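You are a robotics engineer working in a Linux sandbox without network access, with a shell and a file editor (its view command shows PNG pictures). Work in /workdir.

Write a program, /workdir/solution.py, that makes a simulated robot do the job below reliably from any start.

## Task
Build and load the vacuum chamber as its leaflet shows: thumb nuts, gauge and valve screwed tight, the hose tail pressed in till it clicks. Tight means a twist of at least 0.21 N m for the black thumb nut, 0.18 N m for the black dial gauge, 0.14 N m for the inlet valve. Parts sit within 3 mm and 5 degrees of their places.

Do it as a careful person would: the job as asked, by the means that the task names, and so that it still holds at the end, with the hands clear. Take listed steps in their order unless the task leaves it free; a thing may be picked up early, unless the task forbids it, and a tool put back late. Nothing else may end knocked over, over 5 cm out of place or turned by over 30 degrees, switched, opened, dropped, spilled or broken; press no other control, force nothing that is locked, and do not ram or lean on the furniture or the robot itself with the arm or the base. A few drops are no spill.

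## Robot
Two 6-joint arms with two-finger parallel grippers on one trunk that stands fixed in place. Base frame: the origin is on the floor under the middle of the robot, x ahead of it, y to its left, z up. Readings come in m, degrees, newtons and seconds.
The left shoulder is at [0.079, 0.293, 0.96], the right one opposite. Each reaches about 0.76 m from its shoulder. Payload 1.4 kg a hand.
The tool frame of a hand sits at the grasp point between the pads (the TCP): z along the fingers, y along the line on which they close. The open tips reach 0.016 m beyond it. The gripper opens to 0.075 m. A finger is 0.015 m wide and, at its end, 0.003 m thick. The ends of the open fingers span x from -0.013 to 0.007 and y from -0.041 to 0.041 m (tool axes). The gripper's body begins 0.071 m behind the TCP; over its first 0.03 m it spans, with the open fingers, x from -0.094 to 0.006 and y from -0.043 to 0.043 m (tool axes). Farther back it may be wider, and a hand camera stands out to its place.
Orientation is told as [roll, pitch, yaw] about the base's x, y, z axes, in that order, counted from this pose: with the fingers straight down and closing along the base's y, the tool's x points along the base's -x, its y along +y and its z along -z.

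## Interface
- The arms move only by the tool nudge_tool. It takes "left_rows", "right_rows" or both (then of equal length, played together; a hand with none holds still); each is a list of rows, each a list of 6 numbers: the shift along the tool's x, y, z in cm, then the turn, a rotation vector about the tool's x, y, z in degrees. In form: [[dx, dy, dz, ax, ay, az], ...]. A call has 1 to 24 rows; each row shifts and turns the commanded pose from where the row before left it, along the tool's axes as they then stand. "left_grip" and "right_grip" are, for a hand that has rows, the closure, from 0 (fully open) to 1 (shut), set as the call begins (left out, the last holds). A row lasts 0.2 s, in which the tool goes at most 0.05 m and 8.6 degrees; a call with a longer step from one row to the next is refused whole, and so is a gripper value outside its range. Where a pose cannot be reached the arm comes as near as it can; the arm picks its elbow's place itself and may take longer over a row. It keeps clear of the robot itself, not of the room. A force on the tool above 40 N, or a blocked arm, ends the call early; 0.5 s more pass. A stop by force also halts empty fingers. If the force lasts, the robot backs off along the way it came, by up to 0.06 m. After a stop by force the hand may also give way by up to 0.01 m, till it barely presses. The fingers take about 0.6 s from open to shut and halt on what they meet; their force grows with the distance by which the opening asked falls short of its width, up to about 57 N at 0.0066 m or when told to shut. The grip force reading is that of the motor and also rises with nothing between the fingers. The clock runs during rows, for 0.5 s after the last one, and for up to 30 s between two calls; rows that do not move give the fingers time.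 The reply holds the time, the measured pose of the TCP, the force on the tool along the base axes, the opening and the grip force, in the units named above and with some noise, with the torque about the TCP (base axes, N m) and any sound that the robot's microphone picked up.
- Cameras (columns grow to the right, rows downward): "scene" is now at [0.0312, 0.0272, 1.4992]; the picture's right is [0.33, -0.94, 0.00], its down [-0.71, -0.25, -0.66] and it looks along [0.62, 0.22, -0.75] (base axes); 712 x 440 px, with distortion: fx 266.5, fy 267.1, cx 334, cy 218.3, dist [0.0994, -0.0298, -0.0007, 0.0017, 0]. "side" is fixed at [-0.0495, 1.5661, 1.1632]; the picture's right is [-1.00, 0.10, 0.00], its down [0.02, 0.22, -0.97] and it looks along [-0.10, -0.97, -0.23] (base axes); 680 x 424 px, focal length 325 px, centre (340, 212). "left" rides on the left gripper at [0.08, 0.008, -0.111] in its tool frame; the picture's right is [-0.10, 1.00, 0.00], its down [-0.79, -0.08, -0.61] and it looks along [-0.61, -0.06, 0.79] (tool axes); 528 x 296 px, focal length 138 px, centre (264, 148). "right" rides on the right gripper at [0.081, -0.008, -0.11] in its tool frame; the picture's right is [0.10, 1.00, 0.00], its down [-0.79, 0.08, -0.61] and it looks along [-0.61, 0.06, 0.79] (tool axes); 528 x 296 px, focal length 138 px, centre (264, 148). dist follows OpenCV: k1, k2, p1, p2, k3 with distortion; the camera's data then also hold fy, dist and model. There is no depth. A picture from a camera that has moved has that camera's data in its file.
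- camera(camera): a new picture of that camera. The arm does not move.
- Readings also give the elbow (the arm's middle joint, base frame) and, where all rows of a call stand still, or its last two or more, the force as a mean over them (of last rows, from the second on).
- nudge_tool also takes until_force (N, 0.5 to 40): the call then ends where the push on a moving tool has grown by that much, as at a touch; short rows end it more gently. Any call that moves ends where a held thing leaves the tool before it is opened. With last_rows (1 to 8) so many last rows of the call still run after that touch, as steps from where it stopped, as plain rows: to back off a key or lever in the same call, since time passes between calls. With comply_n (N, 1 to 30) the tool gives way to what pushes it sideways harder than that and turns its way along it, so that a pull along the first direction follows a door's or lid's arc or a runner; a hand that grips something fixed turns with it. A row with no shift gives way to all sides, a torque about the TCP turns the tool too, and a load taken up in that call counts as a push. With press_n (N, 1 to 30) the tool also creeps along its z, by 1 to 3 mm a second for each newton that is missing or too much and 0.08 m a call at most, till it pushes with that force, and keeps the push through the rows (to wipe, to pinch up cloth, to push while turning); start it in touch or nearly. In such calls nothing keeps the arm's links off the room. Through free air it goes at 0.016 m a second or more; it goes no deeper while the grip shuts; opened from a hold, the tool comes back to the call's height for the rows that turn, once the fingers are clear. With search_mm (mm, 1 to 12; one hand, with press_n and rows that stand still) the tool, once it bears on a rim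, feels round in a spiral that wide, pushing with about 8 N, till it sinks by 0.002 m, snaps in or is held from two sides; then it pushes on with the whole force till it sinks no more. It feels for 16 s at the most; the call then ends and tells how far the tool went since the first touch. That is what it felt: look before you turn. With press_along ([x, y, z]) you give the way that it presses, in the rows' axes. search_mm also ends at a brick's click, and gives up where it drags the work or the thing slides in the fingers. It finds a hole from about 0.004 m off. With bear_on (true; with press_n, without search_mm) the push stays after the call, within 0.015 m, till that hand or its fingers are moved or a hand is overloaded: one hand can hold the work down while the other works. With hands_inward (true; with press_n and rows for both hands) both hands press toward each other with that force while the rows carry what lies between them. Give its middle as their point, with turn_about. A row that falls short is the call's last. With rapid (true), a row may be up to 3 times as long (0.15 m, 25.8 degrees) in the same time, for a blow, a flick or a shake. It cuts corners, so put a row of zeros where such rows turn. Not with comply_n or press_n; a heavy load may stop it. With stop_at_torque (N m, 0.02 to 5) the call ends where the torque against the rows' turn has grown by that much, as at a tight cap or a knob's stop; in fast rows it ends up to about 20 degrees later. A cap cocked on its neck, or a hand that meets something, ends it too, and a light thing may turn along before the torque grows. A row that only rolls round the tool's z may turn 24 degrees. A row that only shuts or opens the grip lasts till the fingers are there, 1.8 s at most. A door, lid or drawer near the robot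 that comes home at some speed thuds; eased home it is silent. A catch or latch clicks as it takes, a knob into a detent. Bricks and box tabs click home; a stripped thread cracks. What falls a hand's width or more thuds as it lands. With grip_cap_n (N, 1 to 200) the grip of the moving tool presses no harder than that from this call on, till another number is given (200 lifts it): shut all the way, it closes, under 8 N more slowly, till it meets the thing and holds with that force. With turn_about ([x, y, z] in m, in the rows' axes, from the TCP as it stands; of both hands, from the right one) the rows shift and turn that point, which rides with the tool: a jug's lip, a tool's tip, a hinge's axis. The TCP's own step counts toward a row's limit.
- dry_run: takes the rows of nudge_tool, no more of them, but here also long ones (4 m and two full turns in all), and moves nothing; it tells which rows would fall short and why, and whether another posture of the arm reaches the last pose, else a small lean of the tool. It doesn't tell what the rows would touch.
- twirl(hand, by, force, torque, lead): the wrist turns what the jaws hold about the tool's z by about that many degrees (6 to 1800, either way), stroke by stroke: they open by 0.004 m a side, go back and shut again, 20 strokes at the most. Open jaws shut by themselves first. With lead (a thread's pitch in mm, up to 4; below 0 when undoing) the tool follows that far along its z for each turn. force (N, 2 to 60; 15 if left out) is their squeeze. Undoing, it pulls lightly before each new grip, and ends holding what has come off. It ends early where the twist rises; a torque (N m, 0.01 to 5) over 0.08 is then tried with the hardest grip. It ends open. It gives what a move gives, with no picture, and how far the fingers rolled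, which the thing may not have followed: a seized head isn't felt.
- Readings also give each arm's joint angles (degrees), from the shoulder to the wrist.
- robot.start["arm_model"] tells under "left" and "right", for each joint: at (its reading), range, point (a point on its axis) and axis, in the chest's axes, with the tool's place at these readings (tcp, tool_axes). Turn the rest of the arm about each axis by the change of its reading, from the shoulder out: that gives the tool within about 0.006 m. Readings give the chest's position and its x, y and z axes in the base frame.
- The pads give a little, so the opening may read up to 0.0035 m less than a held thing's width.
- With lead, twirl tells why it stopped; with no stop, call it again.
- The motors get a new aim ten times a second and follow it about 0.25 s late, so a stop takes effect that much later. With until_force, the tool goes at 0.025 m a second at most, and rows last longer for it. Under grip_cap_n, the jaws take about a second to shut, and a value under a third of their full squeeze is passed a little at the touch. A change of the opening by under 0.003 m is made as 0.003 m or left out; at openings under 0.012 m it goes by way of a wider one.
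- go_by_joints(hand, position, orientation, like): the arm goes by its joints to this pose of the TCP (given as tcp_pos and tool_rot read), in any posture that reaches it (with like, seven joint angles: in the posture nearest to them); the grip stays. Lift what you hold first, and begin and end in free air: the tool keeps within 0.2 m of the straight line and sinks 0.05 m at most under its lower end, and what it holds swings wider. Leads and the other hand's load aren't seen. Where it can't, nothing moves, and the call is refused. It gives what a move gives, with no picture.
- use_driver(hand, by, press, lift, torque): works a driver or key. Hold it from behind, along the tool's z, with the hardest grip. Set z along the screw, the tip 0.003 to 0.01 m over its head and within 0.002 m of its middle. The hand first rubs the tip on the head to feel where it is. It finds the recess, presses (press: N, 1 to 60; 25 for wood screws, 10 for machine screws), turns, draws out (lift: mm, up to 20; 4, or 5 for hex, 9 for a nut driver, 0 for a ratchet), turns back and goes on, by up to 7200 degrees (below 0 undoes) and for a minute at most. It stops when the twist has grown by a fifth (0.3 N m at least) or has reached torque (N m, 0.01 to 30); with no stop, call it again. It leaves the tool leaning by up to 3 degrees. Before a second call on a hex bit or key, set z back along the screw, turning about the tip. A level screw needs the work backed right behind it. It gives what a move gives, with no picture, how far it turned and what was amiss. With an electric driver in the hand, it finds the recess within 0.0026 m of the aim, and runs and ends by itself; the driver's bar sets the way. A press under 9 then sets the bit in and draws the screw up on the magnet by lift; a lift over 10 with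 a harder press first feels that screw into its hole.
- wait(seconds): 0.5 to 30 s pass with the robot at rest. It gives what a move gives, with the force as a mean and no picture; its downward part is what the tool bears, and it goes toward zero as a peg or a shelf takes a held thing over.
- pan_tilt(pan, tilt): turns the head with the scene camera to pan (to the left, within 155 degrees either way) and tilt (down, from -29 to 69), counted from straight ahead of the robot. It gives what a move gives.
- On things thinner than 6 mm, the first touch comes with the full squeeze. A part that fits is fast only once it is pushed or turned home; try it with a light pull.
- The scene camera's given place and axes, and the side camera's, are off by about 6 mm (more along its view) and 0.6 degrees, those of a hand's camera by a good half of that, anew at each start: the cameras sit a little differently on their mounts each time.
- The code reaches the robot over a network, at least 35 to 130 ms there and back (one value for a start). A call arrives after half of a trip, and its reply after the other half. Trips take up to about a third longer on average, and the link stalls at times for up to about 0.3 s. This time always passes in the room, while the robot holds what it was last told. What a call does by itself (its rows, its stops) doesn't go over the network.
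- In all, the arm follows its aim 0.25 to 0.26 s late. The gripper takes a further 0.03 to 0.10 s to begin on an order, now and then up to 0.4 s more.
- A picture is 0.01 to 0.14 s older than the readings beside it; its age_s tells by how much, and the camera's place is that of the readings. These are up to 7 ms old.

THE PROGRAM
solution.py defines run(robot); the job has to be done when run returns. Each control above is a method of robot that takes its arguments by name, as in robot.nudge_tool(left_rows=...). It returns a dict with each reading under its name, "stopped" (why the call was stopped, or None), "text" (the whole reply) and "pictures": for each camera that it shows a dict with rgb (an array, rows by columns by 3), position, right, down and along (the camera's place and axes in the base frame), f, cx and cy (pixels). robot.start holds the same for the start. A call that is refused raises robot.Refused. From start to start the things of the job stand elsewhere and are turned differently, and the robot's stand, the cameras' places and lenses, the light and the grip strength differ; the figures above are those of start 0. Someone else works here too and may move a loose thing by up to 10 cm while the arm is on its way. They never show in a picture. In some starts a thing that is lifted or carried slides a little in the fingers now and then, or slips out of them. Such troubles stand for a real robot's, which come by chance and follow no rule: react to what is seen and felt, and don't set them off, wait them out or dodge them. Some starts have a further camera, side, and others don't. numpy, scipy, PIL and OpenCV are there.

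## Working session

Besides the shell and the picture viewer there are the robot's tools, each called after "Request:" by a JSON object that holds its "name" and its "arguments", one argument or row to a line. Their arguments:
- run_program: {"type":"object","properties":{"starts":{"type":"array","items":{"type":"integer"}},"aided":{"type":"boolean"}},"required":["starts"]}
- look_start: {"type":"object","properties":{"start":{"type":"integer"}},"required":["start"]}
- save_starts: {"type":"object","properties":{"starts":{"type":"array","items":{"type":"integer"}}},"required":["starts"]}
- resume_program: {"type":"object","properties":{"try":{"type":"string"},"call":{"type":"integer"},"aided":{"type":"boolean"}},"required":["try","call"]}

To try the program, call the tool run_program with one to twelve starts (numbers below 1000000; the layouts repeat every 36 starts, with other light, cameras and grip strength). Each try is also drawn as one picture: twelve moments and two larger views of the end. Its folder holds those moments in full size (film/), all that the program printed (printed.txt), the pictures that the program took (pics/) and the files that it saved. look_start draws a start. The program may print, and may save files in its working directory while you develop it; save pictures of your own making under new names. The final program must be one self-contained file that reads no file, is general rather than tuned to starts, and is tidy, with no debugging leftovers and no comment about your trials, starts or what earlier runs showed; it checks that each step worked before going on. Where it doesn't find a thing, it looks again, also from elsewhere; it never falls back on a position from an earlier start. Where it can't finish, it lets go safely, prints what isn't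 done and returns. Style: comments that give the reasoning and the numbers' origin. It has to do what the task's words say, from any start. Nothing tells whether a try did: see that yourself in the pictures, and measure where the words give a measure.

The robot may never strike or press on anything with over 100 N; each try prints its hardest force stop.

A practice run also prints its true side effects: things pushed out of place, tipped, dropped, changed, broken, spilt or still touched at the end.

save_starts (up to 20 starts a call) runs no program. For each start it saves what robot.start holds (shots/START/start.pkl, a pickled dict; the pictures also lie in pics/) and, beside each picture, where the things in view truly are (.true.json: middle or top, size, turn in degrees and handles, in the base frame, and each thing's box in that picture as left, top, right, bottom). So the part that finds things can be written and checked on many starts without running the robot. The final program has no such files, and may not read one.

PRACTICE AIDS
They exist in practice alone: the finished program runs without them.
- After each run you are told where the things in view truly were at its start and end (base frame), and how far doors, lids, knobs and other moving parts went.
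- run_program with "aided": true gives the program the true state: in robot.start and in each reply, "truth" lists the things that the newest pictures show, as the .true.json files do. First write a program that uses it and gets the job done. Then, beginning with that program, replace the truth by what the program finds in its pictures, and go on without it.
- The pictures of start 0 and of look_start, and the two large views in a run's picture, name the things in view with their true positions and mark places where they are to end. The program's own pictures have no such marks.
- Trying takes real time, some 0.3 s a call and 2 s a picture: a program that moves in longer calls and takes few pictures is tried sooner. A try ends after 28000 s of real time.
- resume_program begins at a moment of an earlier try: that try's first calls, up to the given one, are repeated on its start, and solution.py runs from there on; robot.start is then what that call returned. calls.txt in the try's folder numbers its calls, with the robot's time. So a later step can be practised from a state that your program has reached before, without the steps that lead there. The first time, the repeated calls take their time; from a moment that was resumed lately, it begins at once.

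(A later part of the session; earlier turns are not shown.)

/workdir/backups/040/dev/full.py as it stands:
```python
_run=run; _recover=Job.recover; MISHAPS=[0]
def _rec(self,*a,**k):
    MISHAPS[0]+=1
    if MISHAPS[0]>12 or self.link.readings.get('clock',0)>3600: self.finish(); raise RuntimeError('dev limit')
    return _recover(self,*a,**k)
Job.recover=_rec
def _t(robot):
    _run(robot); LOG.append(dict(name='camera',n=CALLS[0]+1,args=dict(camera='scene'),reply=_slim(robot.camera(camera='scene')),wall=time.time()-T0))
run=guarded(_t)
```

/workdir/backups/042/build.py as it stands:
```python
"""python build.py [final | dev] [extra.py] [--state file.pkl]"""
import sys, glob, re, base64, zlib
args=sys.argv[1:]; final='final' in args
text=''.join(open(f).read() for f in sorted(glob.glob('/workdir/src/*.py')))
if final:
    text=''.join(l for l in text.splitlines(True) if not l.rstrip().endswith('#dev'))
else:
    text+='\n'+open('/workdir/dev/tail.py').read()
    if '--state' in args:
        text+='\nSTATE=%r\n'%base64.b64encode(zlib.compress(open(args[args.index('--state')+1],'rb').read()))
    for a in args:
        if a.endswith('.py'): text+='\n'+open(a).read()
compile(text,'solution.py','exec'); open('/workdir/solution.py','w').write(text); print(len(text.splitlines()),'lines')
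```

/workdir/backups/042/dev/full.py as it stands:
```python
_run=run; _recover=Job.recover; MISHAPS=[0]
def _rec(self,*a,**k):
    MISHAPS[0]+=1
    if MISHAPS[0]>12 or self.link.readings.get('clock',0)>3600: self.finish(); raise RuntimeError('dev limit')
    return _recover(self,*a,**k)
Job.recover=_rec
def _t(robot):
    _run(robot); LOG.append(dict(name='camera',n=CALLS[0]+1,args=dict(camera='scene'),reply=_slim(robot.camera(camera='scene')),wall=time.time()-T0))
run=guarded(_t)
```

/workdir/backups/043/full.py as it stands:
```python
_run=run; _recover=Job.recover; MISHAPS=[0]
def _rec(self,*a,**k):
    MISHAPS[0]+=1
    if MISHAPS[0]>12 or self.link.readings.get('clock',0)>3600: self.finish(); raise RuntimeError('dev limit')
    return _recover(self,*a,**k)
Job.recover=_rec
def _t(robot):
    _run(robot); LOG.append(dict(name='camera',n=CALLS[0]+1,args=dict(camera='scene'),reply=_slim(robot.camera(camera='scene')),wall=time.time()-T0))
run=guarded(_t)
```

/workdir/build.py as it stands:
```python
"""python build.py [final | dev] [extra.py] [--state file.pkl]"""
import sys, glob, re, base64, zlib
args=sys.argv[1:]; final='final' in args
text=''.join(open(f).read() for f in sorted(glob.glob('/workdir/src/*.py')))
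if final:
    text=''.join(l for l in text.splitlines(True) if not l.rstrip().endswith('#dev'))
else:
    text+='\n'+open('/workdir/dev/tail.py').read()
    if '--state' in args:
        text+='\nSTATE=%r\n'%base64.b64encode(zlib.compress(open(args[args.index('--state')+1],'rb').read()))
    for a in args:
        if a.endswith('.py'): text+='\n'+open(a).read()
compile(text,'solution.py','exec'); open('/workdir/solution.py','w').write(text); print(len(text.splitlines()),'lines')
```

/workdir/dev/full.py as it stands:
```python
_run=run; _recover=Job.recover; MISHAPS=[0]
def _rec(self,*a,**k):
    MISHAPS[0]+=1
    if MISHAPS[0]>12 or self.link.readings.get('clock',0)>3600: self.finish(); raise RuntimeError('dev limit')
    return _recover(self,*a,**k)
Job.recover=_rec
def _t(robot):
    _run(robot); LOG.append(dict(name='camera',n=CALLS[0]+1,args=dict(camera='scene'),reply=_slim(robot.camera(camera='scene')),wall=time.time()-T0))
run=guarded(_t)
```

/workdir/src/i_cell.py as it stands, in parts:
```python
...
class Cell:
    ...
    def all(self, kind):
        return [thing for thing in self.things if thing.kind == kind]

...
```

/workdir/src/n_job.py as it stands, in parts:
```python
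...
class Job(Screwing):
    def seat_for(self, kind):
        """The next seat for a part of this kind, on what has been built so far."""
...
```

```bash
cd /workdir && grep -E "FAILED" notes.txt | tail -7; export OMP_NUM_THREADS=1; rm -f notes.txt; timeout 50 python -u dev/mock.py 6 dev/full.py -v > /tmp/mock.txt 2>&1; cat notes.txt /tmp/mock.txt 2>/dev/null | grep -m1 -B14 "fingers have slipped" | cut -c1-150
```

```text
grep: notes.txt: No such file or directory
```

```bash
cd /workdir && tail -5 /tmp/mock.txt | cut -c1-150; export OMP_NUM_THREADS=1; cat > /tmp/skip.py <<'E'
_add=Job.add
def add(s,kind):
    if kind in ("nut",): return _add(s,kind)
    if kind=="ring": raise SystemExit
    t=[t for t in s.all(kind) if not t.fitted][0]; t.T=s.seat_for(kind).place; t.fitted=True; t.on_tray=False
Job.add=add
E
timeout 60 python -u dev/mock.py 6 /tmp/skip.py dev/full.py -v > /tmp/mock.txt 2>&1; grep FAILED /tmp/mock.txt;  grep -m1 -B10 "fingers have slipped" /tmp/mock.txt | cut -c1-150
```

```text
494      off [ 0.77  0.42 -0.12] 0.76
496    turned nut 1935.19 lag -1.13 Mz 0.05 F [-0.4  0.   0.5] off [-1.13 -0.28 -3.  ] 30.00
498      off [ 0.18  0.27 -0.07] 0.76
499    turned nut 2045.94 lag -1.14 Mz 0.05 F [-0.4  0.   0.5] off [-1.84  2.35 -3.02] 30.00
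502 PLAN nut left 0.85 12.00 30.00
62 FAILED mock slip
80 FAILED mock slip
110 FAILED mock slip
128 FAILED mock slip
312 FAILED the fingers have slipped off the nut
330 FAILED the fingers have slipped off the nut
348 FAILED the fingers have slipped off the nut
366 FAILED the fingers have slipped off the nut
295    turned nut 1811.35 lag -0.41 Mz 0.40 F [-0.4  0.   0.5] off [-7.15  3.3  -4.28] 30.00
297      off [ 0.03 -0.09  0.06] 0.44
300    turned nut 1962.20 lag -0.41 Mz 0.05 F [-0.4  0.   0.5] off [-7.31  3.29 -4.26] 30.00
302      off [-0.01 -0.07 -0.08] 0.43
304    turned nut 2045.72 lag -0.92 Mz 0.05 F [-0.4  0.   0.5] off [-4.38 -0.63 -4.96] 30.00
306    turned nut 2096.19 lag -0.47 Mz 0.05 F [-0.4  0.   0.5] off [-10.97   1.25  -4.73] 30.00
308      off [-0.03  0.05  0.06] 0.42
310    turned nut 2147.03 lag -0.84 Mz 0.05 F [-0.4  0.   0.5] off [-2.37 -1.4  -4.55] 30.00
311    turned nut 2197.84 lag -0.81 Mz 0.05 F [-0.4  0.   0.5] off [-6.87 -1.79 -4.72] 30.00
312    turned nut 2247.00 lag -0.38 Mz 0.05 F [-0.4  0.   0.5] off [-13.73   1.46  -4.27] 30.00
312 FAILED the fingers have slipped off the nut
```

```bash
cd /workdir && python build.py dev/full.py && mkdir -p backups/050 && cp -r src backups/050/
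```

```text
3465 lines
```

Request:
{"name": "run_program", "arguments": {
  "starts": [157,163],
  "aided": false
}}

```text
start 157: the program ran to its end; ended at 4357 s after 1231 calls; force stops 0; side effects: none; picture: runs/050_start157/film.png
truly, at the start (base frame, m): chamber base middle [0.543, 0.103, 0.82], turned -90.0 degrees; flat black gasket middle [0.52, 0.467, 0.754], turned -110.0 degrees; red rim gasket middle [0.783, 0.441, 0.745], turned 110.0 degrees; clear chamber tube middle [0.626, 0.285, 0.795], turned 77.0 degrees; white blank cradle middle [0.723, 0.008, 0.75], turned -26.0 degrees; steel sinker weight middle [0.39, 0.434, 0.752], turned 101.0 degrees; chamber lid middle [0.663, -0.152, 0.76], turned -66.0 degrees; maple pen blank middle [0.491, -0.182, 0.785], turned -87.0 degrees; maple pen blank middle [0.493, -0.227, 0.785], turned -87.0 degrees; maple pen blank middle [0.495, -0.272, 0.785], turned -87.0 degrees; wide steel washer middle [0.418, -0.035, 0.767], turned -87.0 degrees; wide steel washer middle [0.421, -0.091, 0.767], turned -87.0 degrees; wide steel washer middle [0.424, -0.147, 0.767], turned -87.0 degrees; blue sealing ring middle [0.426, -0.203, 0.767], turned -87.0 degrees; blue sealing ring middle [0.429, -0.259, 0.767], turned -87.0 degrees; black thumb nut middle [0.728, 0.228, 0.747], turned -126.0 degrees
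truly, at the end (base frame, m): chamber base middle [0.468, 0.114, 0.82], turned -85.0 degrees; flat black gasket middle [0.468, 0.115, 0.755], turned -156.0 degrees; red rim gasket middle [0.467, 0.115, 0.866], turned 66.0 degrees; clear chamber tube middle [0.467, 0.115, 0.812], turned 42.0 degrees; white blank cradle middle [0.468, 0.114, 0.763], turned -85.0 degrees; steel sinker weight middle [0.467, 0.115, 0.842], turned -85.0 degrees; chamber lid middle [0.663, -0.159, 0.76], turned -91.0 degrees; maple pen blank middle [0.465, 0.137, 0.797], turned 5.0 degrees; maple pen blank middle [0.467, 0.114, 0.797], turned -84.0 degrees; maple pen blank middle [0.47, 0.09, 0.797], turned 5.0 degrees; wide steel washer middle [0.418, -0.035, 0.767], turned -87.0 degrees; wide steel washer middle [0.421, -0.091, 0.767], turned -87.0 degrees; wide steel washer middle [0.423, -0.147, 0.767], turned -87.0 degrees; blue sealing ring middle [0.426, -0.203, 0.767], turned -87.0 degrees; blue sealing ring middle [0.429, -0.259, 0.767], turned -87.0 degrees; black thumb nut middle [0.728, 0.228, 0.747], turned -126.0 degrees
Trouble with the cradle: the cradle is not where it was.
Trouble with the cradle: the cradle is not where it was.
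Trouble with the cradle: neither hand can take the cradle.
Trouble with the cradle: neither hand can take the cradle.
Trouble with the cradle: neither hand can take the cradle.
Trouble with the lid: the lid does not go into its seat.
nd=kind: self.add(kind)) for kind in ORDER]
                                  ~~~~~~~~^^^^^^
  File "solution.py", line 3369, in add
    self.persist(thing, lambda: self.build_in(thing, tighten=kind != "nut"))
    ~~~~~~~~~~~~^^^^^^^^^^^^^^^^^^^^^^^^^^^^^^^^^^^^^^^^^^^^^^^^^^^^^^^^^^^^
  File "solution.py", line 3214, in persist
    self.recover(thing, mishap, attempt)
    ~~~~~~~~~~~~^^^^^^^^^^^^^^^^^^^^^^^^
  File "solution.py", line 3460, in _rec
    if MISHAPS[0]>12 or self.link.readings.get('clock',0)>3600: self.finish(); raise RuntimeError('dev limit')
                                                                               ^^^^^^^^^^^^^^^^^^^^^^^^^^^^^^^
RuntimeError: dev limit

start 163: the program ran to its end; ended at 2577 s after 1075 calls; force stops 0; side effects: none; picture: runs/050_start163/film.png
truly, at the start (base frame, m): chamber base middle [0.606, 0.041, 0.82], turned -89.0 degrees; flat black gasket middle [0.493, 0.382, 0.754], turned -94.0 degrees; red rim gasket middle [0.677, 0.393, 0.745], turned -114.0 degrees; clear chamber tube middle [0.667, 0.228, 0.795], turned 105.0 degrees; white blank cradle middle [0.545, 0.267, 0.75], turned 2.0 degrees; steel sinker weight middle [0.481, 0.128, 0.752], turned 91.0 degrees; chamber lid middle [0.661, -0.252, 0.76], turned -86.0 degrees; maple pen blank middle [0.486, -0.316, 0.785], turned -92.0 degrees; maple pen blank middle [0.485, -0.361, 0.785], turned -92.0 degrees; maple pen blank middle [0.483, -0.406, 0.785], turned -92.0 degrees; wide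 steel washer middle [0.424, -0.165, 0.767], turned -92.0 degrees; wide steel washer middle [0.422, -0.221, 0.767], turned -92.0 degrees; wide steel washer middle [0.421, -0.277, 0.767], turned -92.0 degrees; blue sealing ring middle [0.419, -0.333, 0.767], turned -92.0 degrees; blue sealing ring middle [0.418, -0.389, 0.767], turned -92.0 degrees; black thumb nut middle [0.587, -0.106, 0.747], turned 15.0 degrees
truly, at the end (base frame, m): chamber base middle [0.464, -0.017, 0.82], turned -91.0 degrees; flat black gasket middle [0.464, -0.018, 0.755], turned -148.0 degrees; red rim gasket middle [0.464, -0.016, 0.866], turned -165.0 degrees; clear chamber tube middle [0.463, -0.016, 0.812], turned 62.0 degrees; white blank cradle middle [0.463, -0.018, 0.763], turned -91.0 degrees; steel sinker weight middle [0.461, -0.016, 0.842], turned 90.0 degrees; chamber lid middle [0.476, -0.017, 0.879], turned -91.0 degrees; maple pen blank middle [0.462, 0.006, 0.797], turned -1.0 degrees; maple pen blank middle [0.462, -0.018, 0.797], turned -1.0 degrees; maple pen blank middle [0.462, -0.042, 0.797], turned -1.0 degrees; blue sealing ring middle [0.419, -0.333, 0.767], turned -91.0 degrees; blue sealing ring middle [0.418, -0.389, 0.767], turned -91.0 degrees; black thumb nut middle [0.538, -0.018, 0.886], turned -80.0 degrees; black thumb nut middle [0.417, 0.04, 0.886], turned 164.0 degrees; black thumb nut middle [0.415, -0.073, 0.886], turned 57.0 degrees; black dial gauge middle [0.489, -0.171, 0.787], turned -91.0 degrees
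Trouble with the washer: out of the right arm's reach.
Trouble with the washer: out of the right arm's reach.
Trouble with the washer: out of the right arm's reach.
Trouble with the washer: out of the right arm's reach.
Trouble with the washer: out of the right arm's reach.
Trouble with the nut: the nut is not where it was.
Trouble with the nut: the base is not where it was.
Trouble with the nut: the base is not where it was.
Trouble with the nut: the base is not where it was.
Trouble with the nut: the base is not where it was.
Trouble with the nut: the base is not where it was.
Trouble with the nut: the fingers have slipped off the nut.
Trouble with the nut: the fingers have slipped off the nut.

  File "solution.py", line 3367, in add
    self.tighten_nuts()
    ~~~~~~~~~~~~~~~~~^^
  File "solution.py", line 3359, in tighten_nuts
    firm = 1 if self.persist(nut, lambda: self.build_in(nut)) > 45 * DEG else firm + 1
                ~~~~~~~~~~~~^^^^^^^^^^^^^^^^^^^^^^^^^^^^^^^^^
  File "solution.py", line 3214, in persist
    self.recover(thing, mishap, attempt)
    ~~~~~~~~~~~~^^^^^^^^^^^^^^^^^^^^^^^^
  File "solution.py", line 3460, in _rec
    if MISHAPS[0]>12 or self.link.readings.get('clock',0)>3600: self.finish(); raise RuntimeError('dev limit')
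                                                                               ^^^^^^^^^^^^^^^^^^^^^^^^^^^^^^^
RuntimeError: dev limit
```

```bash
cd /workdir; grep -E "CHECKPOINT|FAILED|inspected|PLAN|SITE|RAKE|ASIDE|PULL|DRAG|wall" runs/050_start157/notes.txt | cut -c1-110 | awk 'NR<=75'; tail -1 runs/050_start157/notes.txt;  tail -1 runs/050_start163/notes.txt
```

```text
  36 SITE [0.46 0.11 0.74]
  36 ASIDE nut left 0.52 0.87 18.00 [399.6 121.7 739.8] yaw -0.0 tilt 0.0 [384.8 280.  740. ] yaw 90.0 tilt 0.
  53 DRAG left 13.31 47.00 [-87.51   6.3   -0.43] [35.26 28.8  29.78]
  77 PLAN black gasket left 1.54 30.00 11.30
  87 CHECKPOINT took black gasket wall 204 clock 210.40
  96 CHECKPOINT over black gasket wall 248 clock 240.10
 107 CHECKPOINT done black gasket wall 266 clock 252.20
 121   inspected cradle [651.72   9.17 740.  ] 0.55 [700.   16.8 759.6] yaw -0.4 tilt 176.3
 134   inspected cradle [717.   9. 740.] 0.62 [722.   10.1 736.9] yaw 154.1 tilt 1.0
 142   inspected cradle [633. 570. 740.] 0.62 [722.   10.1 736.9] yaw 154.1 tilt 1.0
 149   inspected cradle [915. 324. 740.] 0.62 [722.   10.1 736.9] yaw 154.1 tilt 1.0
 152   inspected cradle [825. 573. 740.] 0.62 [722.   10.1 736.9] yaw 154.1 tilt 1.0
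 160   inspected cradle [720. 243. 740.] 0.62 [722.   10.1 736.9] yaw 154.1 tilt 1.0
 163   inspected cradle [ 906. -165.  740.] 0.62 [722.   10.1 736.9] yaw 154.1 tilt 1.0
 171   inspected cradle [ 570. -168.  740.] 0.62 [722.   10.1 736.9] yaw 154.1 tilt 1.0
 178   inspected cradle [372. 273. 740.] 0.62 [722.   10.1 736.9] yaw 154.1 tilt 1.0
 182   inspected cradle [771. -12. 740.] 0.62 [722.   10.1 736.9] yaw 154.1 tilt 1.0
 195   inspected cradle [651.98  10.1  740.  ] 0.46 [692.9  19.6 741.1] yaw 155.5 tilt 0.7
 207   inspected cradle [717.   9. 740.] 0.68 [720.7   9.  737.5] yaw 153.7 tilt 1.0
 223   inspected cradle [650.72   8.99 740.  ] 0.57 [694.2  19.4 739.6] yaw 154.5 tilt 1.5
 232   inspected cradle [714.   9. 740.] 0.57 [694.2  19.4 739.6] yaw 154.5 tilt 1.5
 240   inspected cradle [915. 324. 740.] 0.57 [694.2  19.4 739.6] yaw 154.5 tilt 1.5
 250   inspected cradle [663. 567. 740.] 0.57 [694.2  19.4 739.6] yaw 154.5 tilt 1.5
 254   inspected cradle [768. -12. 740.] 0.57 [694.2  19.4 739.6] yaw 154.5 tilt 1.5
 265   inspected cradle [714.   9. 740.] 0.63 [718.9   8.8 737.4] yaw 153.6 tilt 1.2
 271   inspected cradle [711. 231. 740.] 0.63 [718.9   8.8 737.4] yaw 153.6 tilt 1.2
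 274   inspected cradle [ 906. -165.  740.] 0.63 [718.9   8.8 737.4] yaw 153.6 tilt 1.2
 281   inspected cradle [426.    57.   753.23] 0.63 [718.9   8.8 737.4] yaw 153.6 tilt 1.2
 288   inspected cradle [423.   114.   753.23] 0.63 [718.9   8.8 737.4] yaw 153.6 tilt 1.2
 303   inspected cradle [648.94   8.77 740.  ] 0.37 [687.3  23.  758.1] yaw 74.7 tilt 178.9
 313   inspected cradle [ 567. -162.  740.] 0.37 [687.3  23.  758.1] yaw 74.7 tilt 178.9
 320   inspected cradle [915. 381. 740.] 0.37 [687.3  23.  758.1] yaw 74.7 tilt 178.9
 330   inspected cradle [ 546. -447.  740.] 0.37 [687.3  23.  758.1] yaw 74.7 tilt 178.9
 339   inspected cradle [606. 570. 740.] 0.37 [687.3  23.  758.1] yaw 74.7 tilt 178.9
 342   inspected cradle [789.  48. 740.] 0.37 [687.3  23.  758.1] yaw 74.7 tilt 178.9
 345   inspected cradle [858. 324. 740.] 0.37 [687.3  23.  758.1] yaw 74.7 tilt 178.9
 354   inspected cradle [795. -93. 740.] 0.37 [687.3  23.  758.1] yaw 74.7 tilt 178.9
 357   inspected cradle [906.  84. 740.] 0.37 [687.3  23.  758.1] yaw 74.7 tilt 178.9
 360   inspected cradle [855. 162. 740.] 0.37 [687.3  23.  758.1] yaw 74.7 tilt 178.9
 360 ASIDE cradle left 3.78 6.69 42.00 [648.9   8.8 740.1] yaw 153.6 tilt 0.0 [430.4 340.  740. ] yaw 0.0 tilt
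 363 FAILED the cradle is not where it was
 363 CHECKPOINT failed cradle wall 1569 clock 1531.10
 374   inspected cradle [648.94   8.77 740.  ] 0.42 [690.8  18.6 741.2] yaw 155.4 tilt 0.3
 378   inspected cradle [894. 204. 740.] 0.42 [690.8  18.6 741.2] yaw 155.4 tilt 0.3
 385   inspected cradle [720. 570. 740.] 0.42 [690.8  18.6 741.2] yaw 155.4 tilt 0.3
 392   inspected cradle [813. 573. 740.] 0.42 [690.8  18.6 741.2] yaw 155.4 tilt 0.3
 398   inspected cradle [834. 216. 740.] 0.42 [690.8  18.6 741.2] yaw 155.4 tilt 0.3
 400   inspected cradle [912. 147. 740.] 0.42 [690.8  18.6 741.2] yaw 155.4 tilt 0.3
 403   inspected cradle [888. -84. 740.] 0.42 [690.8  18.6 741.2] yaw 155.4 tilt 0.3
 407   inspected cradle [885. 261. 740.] 0.42 [819.8 265.7 780.9] yaw 0.9 tilt 105.0
 414   inspected cradle [474.   159.   753.23] 0.43 [463.1 122.5 768.6] yaw -112.0 tilt 177.1
 422   inspected cradle [366. 102. 740.] 0.43 [463.1 122.5 768.6] yaw -112.0 tilt 177.1
 422 ASIDE cradle left 3.78 6.69 42.00 [648.9   8.8 740.1] yaw 153.6 tilt 0.0 [430.4 340.  740. ] yaw 0.0 tilt
 424 FAILED the cradle is not where it was
 424 CHECKPOINT failed cradle wall 1871 clock 1822.00
 436   inspected cradle [648.94   8.77 740.  ] 0.55 [695.1  19.  739.4] yaw -25.4 tilt 1.9
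 446   inspected cradle [600. -90. 740.] 0.55 [695.1  19.  739.4] yaw -25.4 tilt 1.9
 457   inspected cradle [384. -24. 740.] 0.55 [695.1  19.  739.4] yaw -25.4 tilt 1.9
 461   inspected cradle [ 912. -222.  740.] 0.55 [695.1  19.  739.4] yaw -25.4 tilt 1.9
 469   inspected cradle [513.   117.   753.23] 0.55 [695.1  19.  739.4] yaw -25.4 tilt 1.9
 478   inspected cradle [414.   171.   753.23] 0.55 [695.1  19.  739.4] yaw -25.4 tilt 1.9
 487   inspected cradle [ 621.   -153.    757.86] 0.55 [695.1  19.  739.4] yaw -25.4 tilt 1.9
 494   inspected cradle [ 714. -171.  740.] 0.55 [695.1  19.  739.4] yaw -25.4 tilt 1.9
 502   inspected cradle [ 654. -231.  740.] 0.55 [695.1  19.  739.4] yaw -25.4 tilt 1.9
 511   inspected cradle [ 591. -216.  740.] 0.55 [695.1  19.  739.4] yaw -25.4 tilt 1.9
 525   inspected cradle [625.15  19.02 740.  ] 0.24 [656.   42.8 757.5] yaw -26.6 tilt 28.4
 535   inspected cradle [678. -87. 740.] 0.45 [ 696.4 -122.1  758.1] yaw -105.3 tilt 177.3
 545   inspected cradle [ 363. -174.  740.] 0.45 [ 696.4 -122.1  758.1] yaw -105.3 tilt 177.3
 554   inspected cradle [363. 567. 740.] 0.45 [ 696.4 -122.1  758.1] yaw -105.3 tilt 177.3
 561   inspected cradle [420. 555. 740.] 0.45 [ 696.4 -122.1  758.1] yaw -105.3 tilt 177.3
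 569   inspected cradle [789. 177. 740.] 0.58 [837.9 204.8 779.5] yaw -108.4 tilt 87.7
 572   inspected cradle [858.  48. 740.] 0.58 [837.9 204.8 779.5] yaw -108.4 tilt 87.7
 575   inspected cradle [837. -54. 740.] 0.58 [837.9 204.8 779.5] yaw -108.4 tilt 87.7
 578   inspected cradle [852. 105. 740.] 0.58 [837.9 204.8 779.5] yaw -108.4 tilt 87.7
 584   inspected cradle [678. 321. 740.] 0.58 [837.9 204.8 779.5] yaw -108.4 tilt 87.7
1231 wall 4474.21 cpu 1728.83
1075 wall 3975.95 cpu 437.29
```

```bash
cd /workdir && sed -n 1,215p src/l_arranging.py | grep -v '#dev'
```

```text
# ---------------------------------------------------------------------------
# Arranging the table. The arms can circle a screw only within about 0.52 m of their
# shoulders, so the base is drawn near first, and parts in its way are set aside.
# ---------------------------------------------------------------------------

BASE_RADIUS = 88 * MM
DRAG_ROOM = 5 * MM  # between the open fingers and the base's spigot
BOTHER = {"nut": 1.0, "cradle": 1.0, "sinker": 1.0, "tube": 3.0}  # of setting a part aside; the rest stay put


def segment_distance(points, start, ends):
    """The least level distance of any of the points from each way from `start` to one of `ends`."""
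    ways, points = (ends - start)[:, None, :2], (points - start)[:, :2]
    share = np.clip(np.sum(points * ways, -1) / (np.sum(ways * ways, -1) + 1e-12), 0, 1)
    return norm(points - share[..., None] * ways).min(1)


class Arranging(Handling):
    def free_spots(self, thing, arms, reserved):
        """Places on the table for a part, roomy and handy for these arms, best first."""
        size = norm(thing.size) / 2 + 5 * MM if toppled(thing.T) else norm(thing.corners[:, :2]).max()
        nearest = max(self.front + size + 0.01, 0.29)  # any nearer, the hand meets the trunk
        spots = grid(np.arange(nearest, 0.68, 0.01), np.arange(-0.3, self.left_end - size, 0.01), TABLE)
        room = np.min([t.shadow_distance(spots) - 0.2 * t.bounds[1][2]
                       for t in self.standing([thing]) + reserved], 0) - size
        cost = (0.02 / np.clip(room, 1e-6, 0.05)) ** 2 + norm(spots - thing.T[:3, 3]) / 0.25
        cost += np.max([(np.abs(reach_to(arm, spots) - 0.38) / 0.17) ** 3 for arm in arms], 0)
        if thing.kind == "lid":  # only there does it lie level
            yield self.one("stand").T[:3, 3]
        yield from (spot for _, spot in cheapest(spots, np.where(room > 6 * MM, cost, np.inf), 0.04))

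    def put_down(self, arm, T):
        way = upright_ways(arm, T @ inverse(arm.in_hand), LIFT)
        self.make_room(arm, way)
        self.go(arm, way[-1], 0.02)
        arm.move(arm.hover(T, 8 * MM))
        arm.swing_to(T[2, 3] + 3 * MM)
        arm.dip(T[2, 3] - 4 * MM)
        self.let_go(arm, shifted(T, (arm.part - T)[:3, 3] * [1, 1, 0]), LIFT + 10 * MM, SIDE_ROOM)

    def lay_by(self, arm):
        """Put the held part down wherever this grip allows."""
        thing, fall = arm.held, 0 if arm.grasp.rough else max(MM - arm.grasp.tip, 0)  # the fingertips may reach under it
        for spot, rest in itertools.product(itertools.islice(self.free_spots(thing, [arm], []), 8), thing.rests()):
            end = thing.laid_out(rest, spot + fall * EZ, every=True), LIFT, SIDE_ROOM, self.standing()
            plan = best_plan([arm], thing, [end], [arm.grasp])
            if plan.arm:
                self.put_down(arm, plan.poses[0])
                thing.T = lifted(thing.T, -fall)
                return
        raise Failed(f"no free place for the {thing.kind}")

    def set_aside(self, thing, reserved=(), onward=()):
        """Move a loose part to a free place, from where it is easy to take on to the `onward` end.

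        A toppled part is righted on the way; failing that, it is laid so that it can be righted next.
        """
        here, moves, rests = self.on_table(thing), [], thing.rests()
        arm = best_plan(self.arms, thing, [here]).arm
        if not arm:
            return self.draw_out(thing)
        arms = [arm] + [best_plan(self.arms, thing, [end]).arm or arm for end in onward]
        own = int(np.argmax([max(rest[2] @ T[2, :3] for T in thing.alike(thing.T)) for rest in rests]))
        rests = rests[own if thing.kind in STEMMED else 0:own + 1]
        for spot in itertools.islice(self.free_spots(thing, arms, list(reserved)), 8):
            for rank, rest in enumerate(rests):
                unfinished = (tilt_of(rest) / (25 * DEG)) ** 2
                if any(cost < unfinished + 3 for cost, _ in moves):
                    continue
                better = [U for other in rests[:rank] for T in thing.laid_out(other, spot, every=True)
                          for U in (thing.alike(T) if thing.symmetry else [T])]
                ends = [(better, LIFT, SIDE_ROOM, self.standing([thing]))] if better else onward
                for T in thing.laid_out(rest, spot):
                    poses, *there = self.on_table(thing, T)
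                    plan = best_plan(self.arms, thing, [here, (thing.alike(T) if thing.symmetry else poses, *there)])
                    if plan.arm:
                        then = best_plan(self.arms, thing, [(poses, *there), *ends]).cost
                        then = then if rest is rests[-1] else min(then, 12)  # a better rest is a gain in any case
                        moves.append((plan.cost + then + unfinished * self.random.uniform(1, 1.2), plan))
            cost, plan = min(moves, key=lambda move: move[0], default=(np.inf, None))
            if cost < np.inf:
                self.take(plan, thing)
                self.put_down(plan.arm, plan.poses[1])
                return self.locate(thing) if plan.grip.rough else None  # it may have settled otherwise
        raise Failed(f"no free place for the {thing.kind}")

    def slides(self, thing):
        """Level ways on which a part meets nothing, with the cost of taking it at their ends."""
        others, corners = self.standing([thing]), apply(thing.T, thing.corners) + 3 * MM * EZ
        for length, angle in itertools.product((0.04, 0.07, 0.1), np.arange(12) * 30 * DEG):
            way = length * turn(angle * EZ)[:, 0]
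            gaps = np.array([[t.distance(corners + share * way, 0.01).min() for t in others]
                             for share in np.linspace(0, 1, 6)])
            if (gaps >= np.minimum(gaps[0], 0.01) - MM).all() and (corners + way)[:, 0].min() > self.front:
                yield best_plan(self.arms, thing, [self.on_table(thing, shifted(thing.T, way))]).cost + length / 0.03, way

    def strokes(self, thing, way):
        """Ways to put the shut fingertips on a part's leading edge and move them by `way`: (cost, arm, postures).

        Rolled on its side, the hand can lean lower than for any grip, and reaches 4 cm farther.
        """
        middle = apply(thing.T, thing.middle)
        edge = ((apply(thing.T, thing.corners) - middle) @ unit(way)).max()
        inset = 21 * MM if "gasket" in thing.kind else 10 * MM  # rubber clings to the table, so it is hooked by its hole
        column = middle + unit(way) * max(edge - inset, 0) + np.outer(np.arange(60, -60, -1) * MM, EZ)
        touch = column[np.argmax(thing.distance(column, 0.02) < 12 * MM)] - 10 * MM * EZ
        for arm, lean, roll in itertools.product(self.arms, (0, 20, 40, 50, 55, 60, 64), (0, 45, -45, 90, -90)):
            out = touch - arm.chain.root
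            axes = hand_axes(np.arctan2(out[1], out[0]), lean * DEG, roll * DEG)
            tools = [pose(axes, touch - FINGER_END * MM * axes[:, 2] + share * way) for share in (0, 0.5, 1)]
            q = upright_ways(arm, np.array(tools), LIFT)
            if arm.room(q).min() > DEG:
                yield Space(arm, self.standing([thing])).crowding(q, 0).max() + 8 * DEG / arm.room(q).min(), arm, q

    def draw_out(self, thing):
        """Slide a part that no hand can take to where one can, pressing on it with 3 N."""
        draws = [(cost + more, arm, q, way) for cost, way in self.slides(thing) if cost < np.inf
                 for more, arm, q in self.strokes(thing, way) if more < 15]
        if not draws or np.ptp(thing.corners @ thing.T[2, :3]) > 0.06:  # a tall part would topple
            raise Failed(f"neither hand can take the {thing.kind}")
        cost, arm, q, way = min(draws, key=lambda draw: draw[0])
        self.make_room(arm, q.reshape(-1, 6))
        arm.grip(0)
        self.go(arm, q[0, -1])
        arm.move(arm.hover(arm.chain.tool(q[0, 0]), 8 * MM))
        arm.dip(arm.chain.tool(q[0, 0])[2, 3] - 10 * MM)
        arm.move(shifted(arm.tool, way), 0.005, push=pushing(-2 * EZ, *[unit(way) - 3 * EZ] * 4), at=FINGER_END * MM * EZ)
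        thing.T = shifted(thing.T, way)
        arm.rest()
        arm.rise(LIFT)
        self.locate(thing)

    def in_the_way(self, thing, sites):
        """Whether the base would come too near a thing on its way to each site."""
        start = self.one("base").T[:3, 3]
        gap = segment_distance(apply(thing.T, thing.corners), start, np.vstack([start, sites])) - BASE_RADIUS
        return gap[1:] < min(12 * MM, gap[0] - 1 * MM)

    def sites(self):
        """Places for the base with their costs, the cheapest first."""
        base = self.one("base")
        start = base.T[:3, 3]
        sites = np.vstack([start, grid(np.arange(self.front + 0.095, 0.6, 0.01), np.arange(-0.02, 0.22, 0.01), TABLE)])
        rods = sites[:, None] - start + apply(base.T, np.insert(RODS, 2, 0, axis=1) * MM)
        left, right = (reach_to(arm, rods) for arm in self.arms)
        # One arm has to circle each rod; the right one has to reach the middle with the tray's parts.
        cost = (np.maximum(np.minimum(left, right).max(1) - 0.47, 0) / 0.035) ** 2
        cost += (np.maximum(right.mean(1) - 0.53, 0) / 0.045) ** 2
        drag = 1 + norm(sites - start) / 0.15
        for thing in self.standing([base]):
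            drag[self.in_the_way(thing, sites)] += BOTHER.get(thing.kind, np.inf)
        return cheapest(sites, cost + np.r_[0, drag[1:]], 0.025)

    def base_way(self, site):
        base = self.one("base")
        return [Thing("base", shifted(base.T, share * (site - base.T[:3, 3]))) for share in np.linspace(0, 1, 6)]

    def movable(self):
        """The parts that may be set aside; the nuts last, since they find room anywhere."""
        return sorted((t for t in self.things if t.kind in BOTHER), key=lambda t: (t.kind == "nut", t.T[0, 3]))

    def homeless(self, site):
        """How many parts in the base's way would find no free place."""
        trial, count = copy.copy(self), 0
        trial.things = [copy.copy(thing) for thing in self.things]
        for thing in trial.movable():
            if trial.in_the_way(thing, site):
                spot = next(trial.free_spots(thing, [self.nearer_arm(thing)], self.base_way(site)), None)
                thing.T, count = (thing.T, count + 1) if spot is None else (flat(*spot), count)
        return count

    def clear_way(self, site):
        """Set aside what lies in the base's way, and what would be hard to take once the chamber stands at the site."""
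        base, reserved = self.one("base"), self.base_way(site)
        chamber = Thing("chamber", flat(*site), [Round(86, (0, ROD_TOP))])
        for thing in self.movable():
            now, then = (best_plan(self.arms, thing, [(*self.on_table(thing)[:3], around_it)]).cost
                         for around_it in (self.standing(), self.standing([base]) + [reserved[-1], chamber]))
            if self.in_the_way(thing, site) or (then > now + 3 and list(self.free_spots(thing, self.arms, reserved))):
                self.persist(thing, lambda: self.set_aside(thing, reserved))

    def drag_plan(self, site):
        base = self.one("base")
        way, grips, stages = site - base.T[:3, 3], grips_for("base"), self.base_way(site)
        things = [t for t in self.standing([base]) if not self.in_the_way(t, site)]
        for grip in grips:  # a pull that misses the middle twists the grip
            miss = norm(np.cross(unit(way), base.T[:3, :3] @ grip.T[:3, 3] * [1, 1, 0]))
            grip.cost = (grip.cost + miss / 0.025) * len(stages) / 2
        return best_plan(self.arms, base, [([t.T], APPROACH["base"], DRAG_ROOM, things + [t]) for t in stages], grips)

    def drag_base(self, site):
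        """Slide the base by the wall of its spigot; it is too heavy to lift, and moves at about 15 N."""
        base, plan = self.one("base"), self.drag_plan(site)
        if not plan.arm:
            raise Failed("no way to draw the base near")
        self.reach_for(plan, base, DRAG_ROOM)
        self.close_on(plan.arm, base, plan.grip)
        try:
            self.pull(plan.arm, base, site - base.T[:3, 3])
        finally:
            plan.arm.rest(3)
            plan.arm.grip(plan.grip.width + 2 * DRAG_ROOM)
            plan.arm.rise(APPROACH["base"])
        self.find_again(base, plan.arm, 15 * MM)

    def pull(self, arm, thing, way):
        """Go `way` in short stretches; the force is raised while the hand lags, and eased while it leads."""
        start, in_hand = arm.tool, inverse(arm.tool) @ thing.T
```

```bash
cd /workdir && uptime && nproc && ps aux --sort=-%cpu | head -5 | cut -c1-200 && grep -nE "CRANK|anchor|screw|turned|BASE|FAILED|Trouble" runs/050_start163/notes.txt | tail -80 | cut -c1-220; cat runs/050_start163/printed.txt | tail -30 | cut -c1-200
```

```text
 15:41:05 up 18:48,  0 users,  load average: 0.03, 0.13, 0.34
2
USER       PID %CPU %MEM    VSZ   RSS TTY      STAT START   TIME COMMAND
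root      9769  0.5  0.0      0     0 ?        I    03:58   3:43 [kdamond.0]
root         1  0.4  0.3  69072 15488 ?        S<Ll Jan03   5:27 /process_api --firecracker-init --addr 0.0.0.0:2024 --max-ws-buffer-size 32768 --block-local-connections --log-vsock-port 5002 --contro
root     14917  0.0  0.0      0     0 ?        I    14:17   0:01 [kworker/1:0-cgroup_pidlist_destroy]
825: 811     anchor right [ 1.55  1.92 -0.33] [ 0.31 -0.07  0.14] 0.16 0.51
826: 811 FAILED the base is not where it was
828: 819 BASE [466.4 -12.4 740.3] yaw -90.2 tilt 0.0 [466.4 -12.5 741. ] yaw -90.4 tilt 0.0 0.71
832: 823 CRANK nut right 130.00 42.00
834: 825     anchor right [-3.45  3.17 -4.86] [ 0.28 -0.29  0.02] 0.25 0.50
835: 825   screw [0.1  0.03 0.45] [-0.02  0.01  0.  ] 0.09 0.83
836: 831 BASE [465.5 -13.1 740.3] yaw -90.3 tilt 0.0 [466.  -12.9 741.2] yaw -90.5 tilt 0.1 0.67
837: 831 CRANK nut right 130.00 42.00
839: 834     anchor right [ 0.39 -3.51  2.9 ] [-0.59 -0.22 -0.14] 0.22 0.52
840: 834   screw [ 0.25  0.01 -0.6 ] [-0.02  0.07 -0.  ] 0.15 0.84
842: 836    turned nut 131.49 lag -1.46 Mz 0.03 F [-0.5 -5.1  0.4] off [10.89 -4.    1.92] 28.40
844: 839    turned nut 261.36 lag -0.31 Mz 0.06 F [-3.3 -4.6  0.5] off [ 5.15 -0.55 -1.77] 28.80
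846: 843    turned nut 391.49 lag -0.77 Mz 0.12 F [-2.  -4.2  0.6] off [ 6.05 -1.06 -0.79] 28.80
848: 846    turned nut 521.06 lag -0.12 Mz 0.08 F [-2.7 -4.4  0.1] off [ 3.18 -0.17 -2.  ] 29.20
850: 850    turned nut 651.12 lag -0.48 Mz 0.07 F [-1.4 -4.8  0. ] off [ 4.73 -1.07 -2.71] 28.80
852: 854    turned nut 780.99 lag -0.35 Mz 0.06 F [-1.8 -5.  -0.1] off [ 4.31 -0.79 -4.27] 28.80
854: 858    turned nut 910.83 lag -0.50 Mz 0.07 F [-1.2 -4.5  0.1] off [ 3.96 -0.26 -2.71] 29.20
856: 862    turned nut 1041.35 lag -0.87 Mz 0.08 F [-1.4 -4.4  0.8] off [ 7.   -2.35 -4.8 ] 29.20
858: 866    turned nut 1171.42 lag -0.50 Mz 0.08 F [-2.3 -5.1  0. ] off [ 4.98 -0.61  0.31] 28.80
860: 870    turned nut 1301.76 lag -0.67 Mz 0.05 F [-2.1 -3.2  0.2] off [ 6.99 -2.13  1.08] 29.20
862: 873    turned nut 1431.82 lag -0.43 Mz 0.04 F [-3.3 -4.6  1. ] off [ 4.25 -0.71 -3.08] 29.20
864: 877    turned nut 1562.22 lag -0.92 Mz 0.06 F [-2.3 -4.6 -0.5] off [ 6.31 -1.65 -0.78] 28.40
866: 881    turned nut 1692.16 lag -0.51 Mz 0.07 F [-2.  -3.4 -0.4] off [ 4.04 -0.49 -0.83] 29.20
868: 885    turned nut 1821.98 lag -0.15 Mz 0.04 F [-3.4 -5.1 -0.2] off [ 3.03 -0.41  0.37] 29.20
870: 888    turned nut 1951.77 lag -0.49 Mz 0.07 F [-1.9 -5.9  0. ] off [ 4.58 -0.84 -0.34] 28.40
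874: 892    turned nut 2044.81 lag -0.01 Mz 0.07 F [-1.5 -2.8 -0.3] off [ 1.5   1.44 -2.95] 29.20
875: 894    turned nut 2081.45 lag -0.34 Mz 0.05 F [-1.8 -4.1 -0.4] off [ 5.82 -1.6  -2.84] 28.80
877: 897    turned nut 2131.00 lag 0.45 Mz 0.09 F [4.1 2.9 0.4] off [2.04 3.86 3.71] 29.20
878: 898    turned nut 2177.17 lag -0.46 Mz 0.11 F [-3.9 -4.1  0.8] off [1.97 1.53 0.28] 29.20
879: 899    turned nut 2210.31 lag 0.68 Mz 0.18 F [-0.9 -4.1 -0.3] off [ 7.14 -2.25  0.79] 29.20
881: 902    turned nut 2241.57 lag 1.60 Mz 0.35 F [5.3 2.9 0. ] off [ 0.35  3.56 -1.35] 28.40
882: 903    turned nut 2248.67 lag 1.47 Mz 0.46 F [5.1 0.7 1.4] off [ 0.55  3.7  -1.19] 28.40
883: 906 CRANK nut right 215.00 18.00
885: 908     anchor right [-3.53 -0.23 -0.58] [0.14 0.53 0.02] 0.75 0.64
886: 908   screw [ 0.01  0.18 -0.08] [0.05 0.1  0.  ] 0.97 0.76
888: 910    turned nut 2093.97 lag 0.15 Mz 0.13 F [7.1 3.2 1.8] off [0.98 3.27 1.03] 28.80
889: 911    turned nut 2133.04 lag 0.93 Mz 0.17 F [4.2 1.1 1.6] off [2.22 3.13 0.72] 28.80
890: 912    turned nut 2165.15 lag 2.17 Mz 0.39 F [-1.4 -3.5  0.4] off [ 2.72  1.92 -1.43] 28.80
891: 915 CRANK nut left 200.00 18.00
893: 919     anchor left [-0.26  1.12 -0.46] [0.06 0.09 0.09] 0.92 0.57
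894: 919   screw [-0.06 -0.08  0.49] [ 0.06 -0.03 -0.  ] 0.94 0.76
896: 921    turned nut 2094.74 lag -0.20 Mz 0.10 F [ 3.4 -4.3  1.5] off [ 1.15 -0.14 -0.45] 28.10
897: 922    turned nut 2138.38 lag 0.65 Mz 0.17 F [ 4.2 -3.8  1.3] off [ 1.04 -0.68 -0.5 ] 28.10
898: 923    turned nut 2170.10 lag 2.56 Mz 0.49 F [-4.9 -0.3  0.5] off [ 0.45 -0.68 -1.97] 28.10
899: 926 CRANK nut right 130.00 42.00
901: 931     anchor right [-4.08 -1.91 -2.46] [ 0.12  0.89 -0.21] 0.21 0.52
902: 931   screw [-0.09 -0.03 -1.77] [-0.09 -0.02  0.  ] 0.12 0.73
903: 937 BASE [466.  -12.9 740.3] yaw -90.5 tilt 0.0 [466.3 -12.7 740.9] yaw -90.4 tilt 0.2 0.67
904: 937 CRANK nut right 130.00 42.00
906: 939     anchor right [-0.52 -0.49 -1.07] [-0.26 -0.21  0.04] 0.16 0.52
907: 939 FAILED the base is not where it was
909: 949 BASE [466.3 -12.7 740.3] yaw -90.4 tilt 0.0 [466.3 -12.5 740.8] yaw -90.4 tilt 0.2 0.69
917: 963 CRANK nut right 130.00 42.00
919: 966     anchor right [-1.35  2.77 -2.21] [ 0.47 -0.18 -0.05] 0.17 0.53
920: 966 FAILED the base is not where it was
922: 976 BASE [466.1 -12.8 740.3] yaw -90.5 tilt 0.0 [465.9 -12.8 741. ] yaw -90.6 tilt 0.1 0.65
930: 987 CRANK nut right 130.00 42.00
932: 991     anchor right [14.28  1.21 -1.6 ] [-1.09  0.46 -0.08] 0.39 0.54
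933: 991   screw [-0.05 -0.04 -1.79] [-0.05 -0.01  0.  ] 0.10 0.69
934: 997 BASE [465.1 -14.2 740.3] yaw -90.2 tilt 0.0 [466.4 -12.4 741. ] yaw -90.6 tilt 0.1 0.70
935: 997 CRANK nut right 130.00 42.00
937: 999     anchor right [-0.51  2.52 -3.37] [-0.49 -0.28 -0.04] 0.17 0.52
938: 999 FAILED the base is not where it was
940:1008 BASE [466.4 -12.4 740.3] yaw -90.6 tilt 0.0 [465.8 -12.3 741. ] yaw -90.5 tilt 0.1 0.71
952:1031 CRANK nut right 130.00 42.00
954:1036     anchor right [-0.18  0.53  1.91] [ 0.05  0.67 -0.08] 0.13 0.53
955:1036 FAILED the base is not where it was
957:1045 BASE [464.9 -11.8 740.3] yaw -90.3 tilt 0.0 [466.1 -12.9 741.1] yaw -90.5 tilt 0.1 0.68
961:1049 CRANK nut right 130.00 42.00
963:1051     anchor right [14.46  0.62 -1.6 ] [-0.67  0.64  0.11] 0.40 0.54
964:1051   screw [-0.31 -0.12  0.13] [ 0.16 -0.11 -0.  ] 0.50 0.69
966:1053    turned nut 2254.68 lag 1.99 Mz 0.16 F [2.3 0.7 0.4] off [-5.27  3.6  -0.95] 28.10
967:1054    turned nut 2288.37 lag 2.02 Mz 0.42 F [3.5 0.  0.5] off [-11.15   5.7   -2.14] 28.10
968:1054 FAILED the fingers have slipped off the nut
970:1064 BASE [464.9 -12.8 740.3] yaw -90.3 tilt 0.0 [466.1 -12.5 740.9] yaw -90.0 tilt 0.1 0.68
971:1064 CRANK nut right 130.00 42.00
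973:1066     anchor right [16.2  -3.69 -0.66] [-0.32  0.1   0.1 ] 0.48 0.55
974:1066   screw [-0.18 -0.31 -0.31] [ 0.32 -0.04  0.  ] 0.79 0.72
976:1069    turned nut 2321.26 lag 2.83 Mz 0.38 F [0.7 0.5 0.2] off [-15.87   2.25  -4.4 ] 28.40
977:1069 FAILED the fingers have slipped off the nut
Trouble with the washer: out of the right arm's reach.
Trouble with the washer: out of the right arm's reach.
Trouble with the washer: out of the right arm's reach.
Trouble with the washer: out of the right arm's reach.
Trouble with the washer: out of the right arm's reach.
Trouble with the nut: the nut is not where it was.
Trouble with the nut: the base is not where it was.
Trouble with the nut: the base is not where it was.
Trouble with the nut: the base is not where it was.
Trouble with the nut: the base is not where it was.
Trouble with the nut: the base is not where it was.
Trouble with the nut: the fingers have slipped off the nut.
Trouble with the nut: the fingers have slipped off the nut.

  File "solution.py", line 3367, in add
    self.tighten_nuts()
    ~~~~~~~~~~~~~~~~~^^
  File "solution.py", line 3359, in tighten_nuts
    firm = 1 if self.persist(nut, lambda: self.build_in(nut)) > 45 * DEG else firm + 1
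                ~~~~~~~~~~~~^^^^^^^^^^^^^^^^^^^^^^^^^^^^^^^^^
  File "solution.py", line 3214, in persist
    self.recover(thing, mishap, attempt)
    ~~~~~~~~~~~~^^^^^^^^^^^^^^^^^^^^^^^^
  File "solution.py", line 3460, in _rec
    if MISHAPS[0]>12 or self.link.readings.get('clock',0)>3600: self.finish(); raise RuntimeError('dev limit')
                                                                               ^^^^^^^^^^^^^^^^^^^^^^^^^^^^^^^
RuntimeError: dev limit
```

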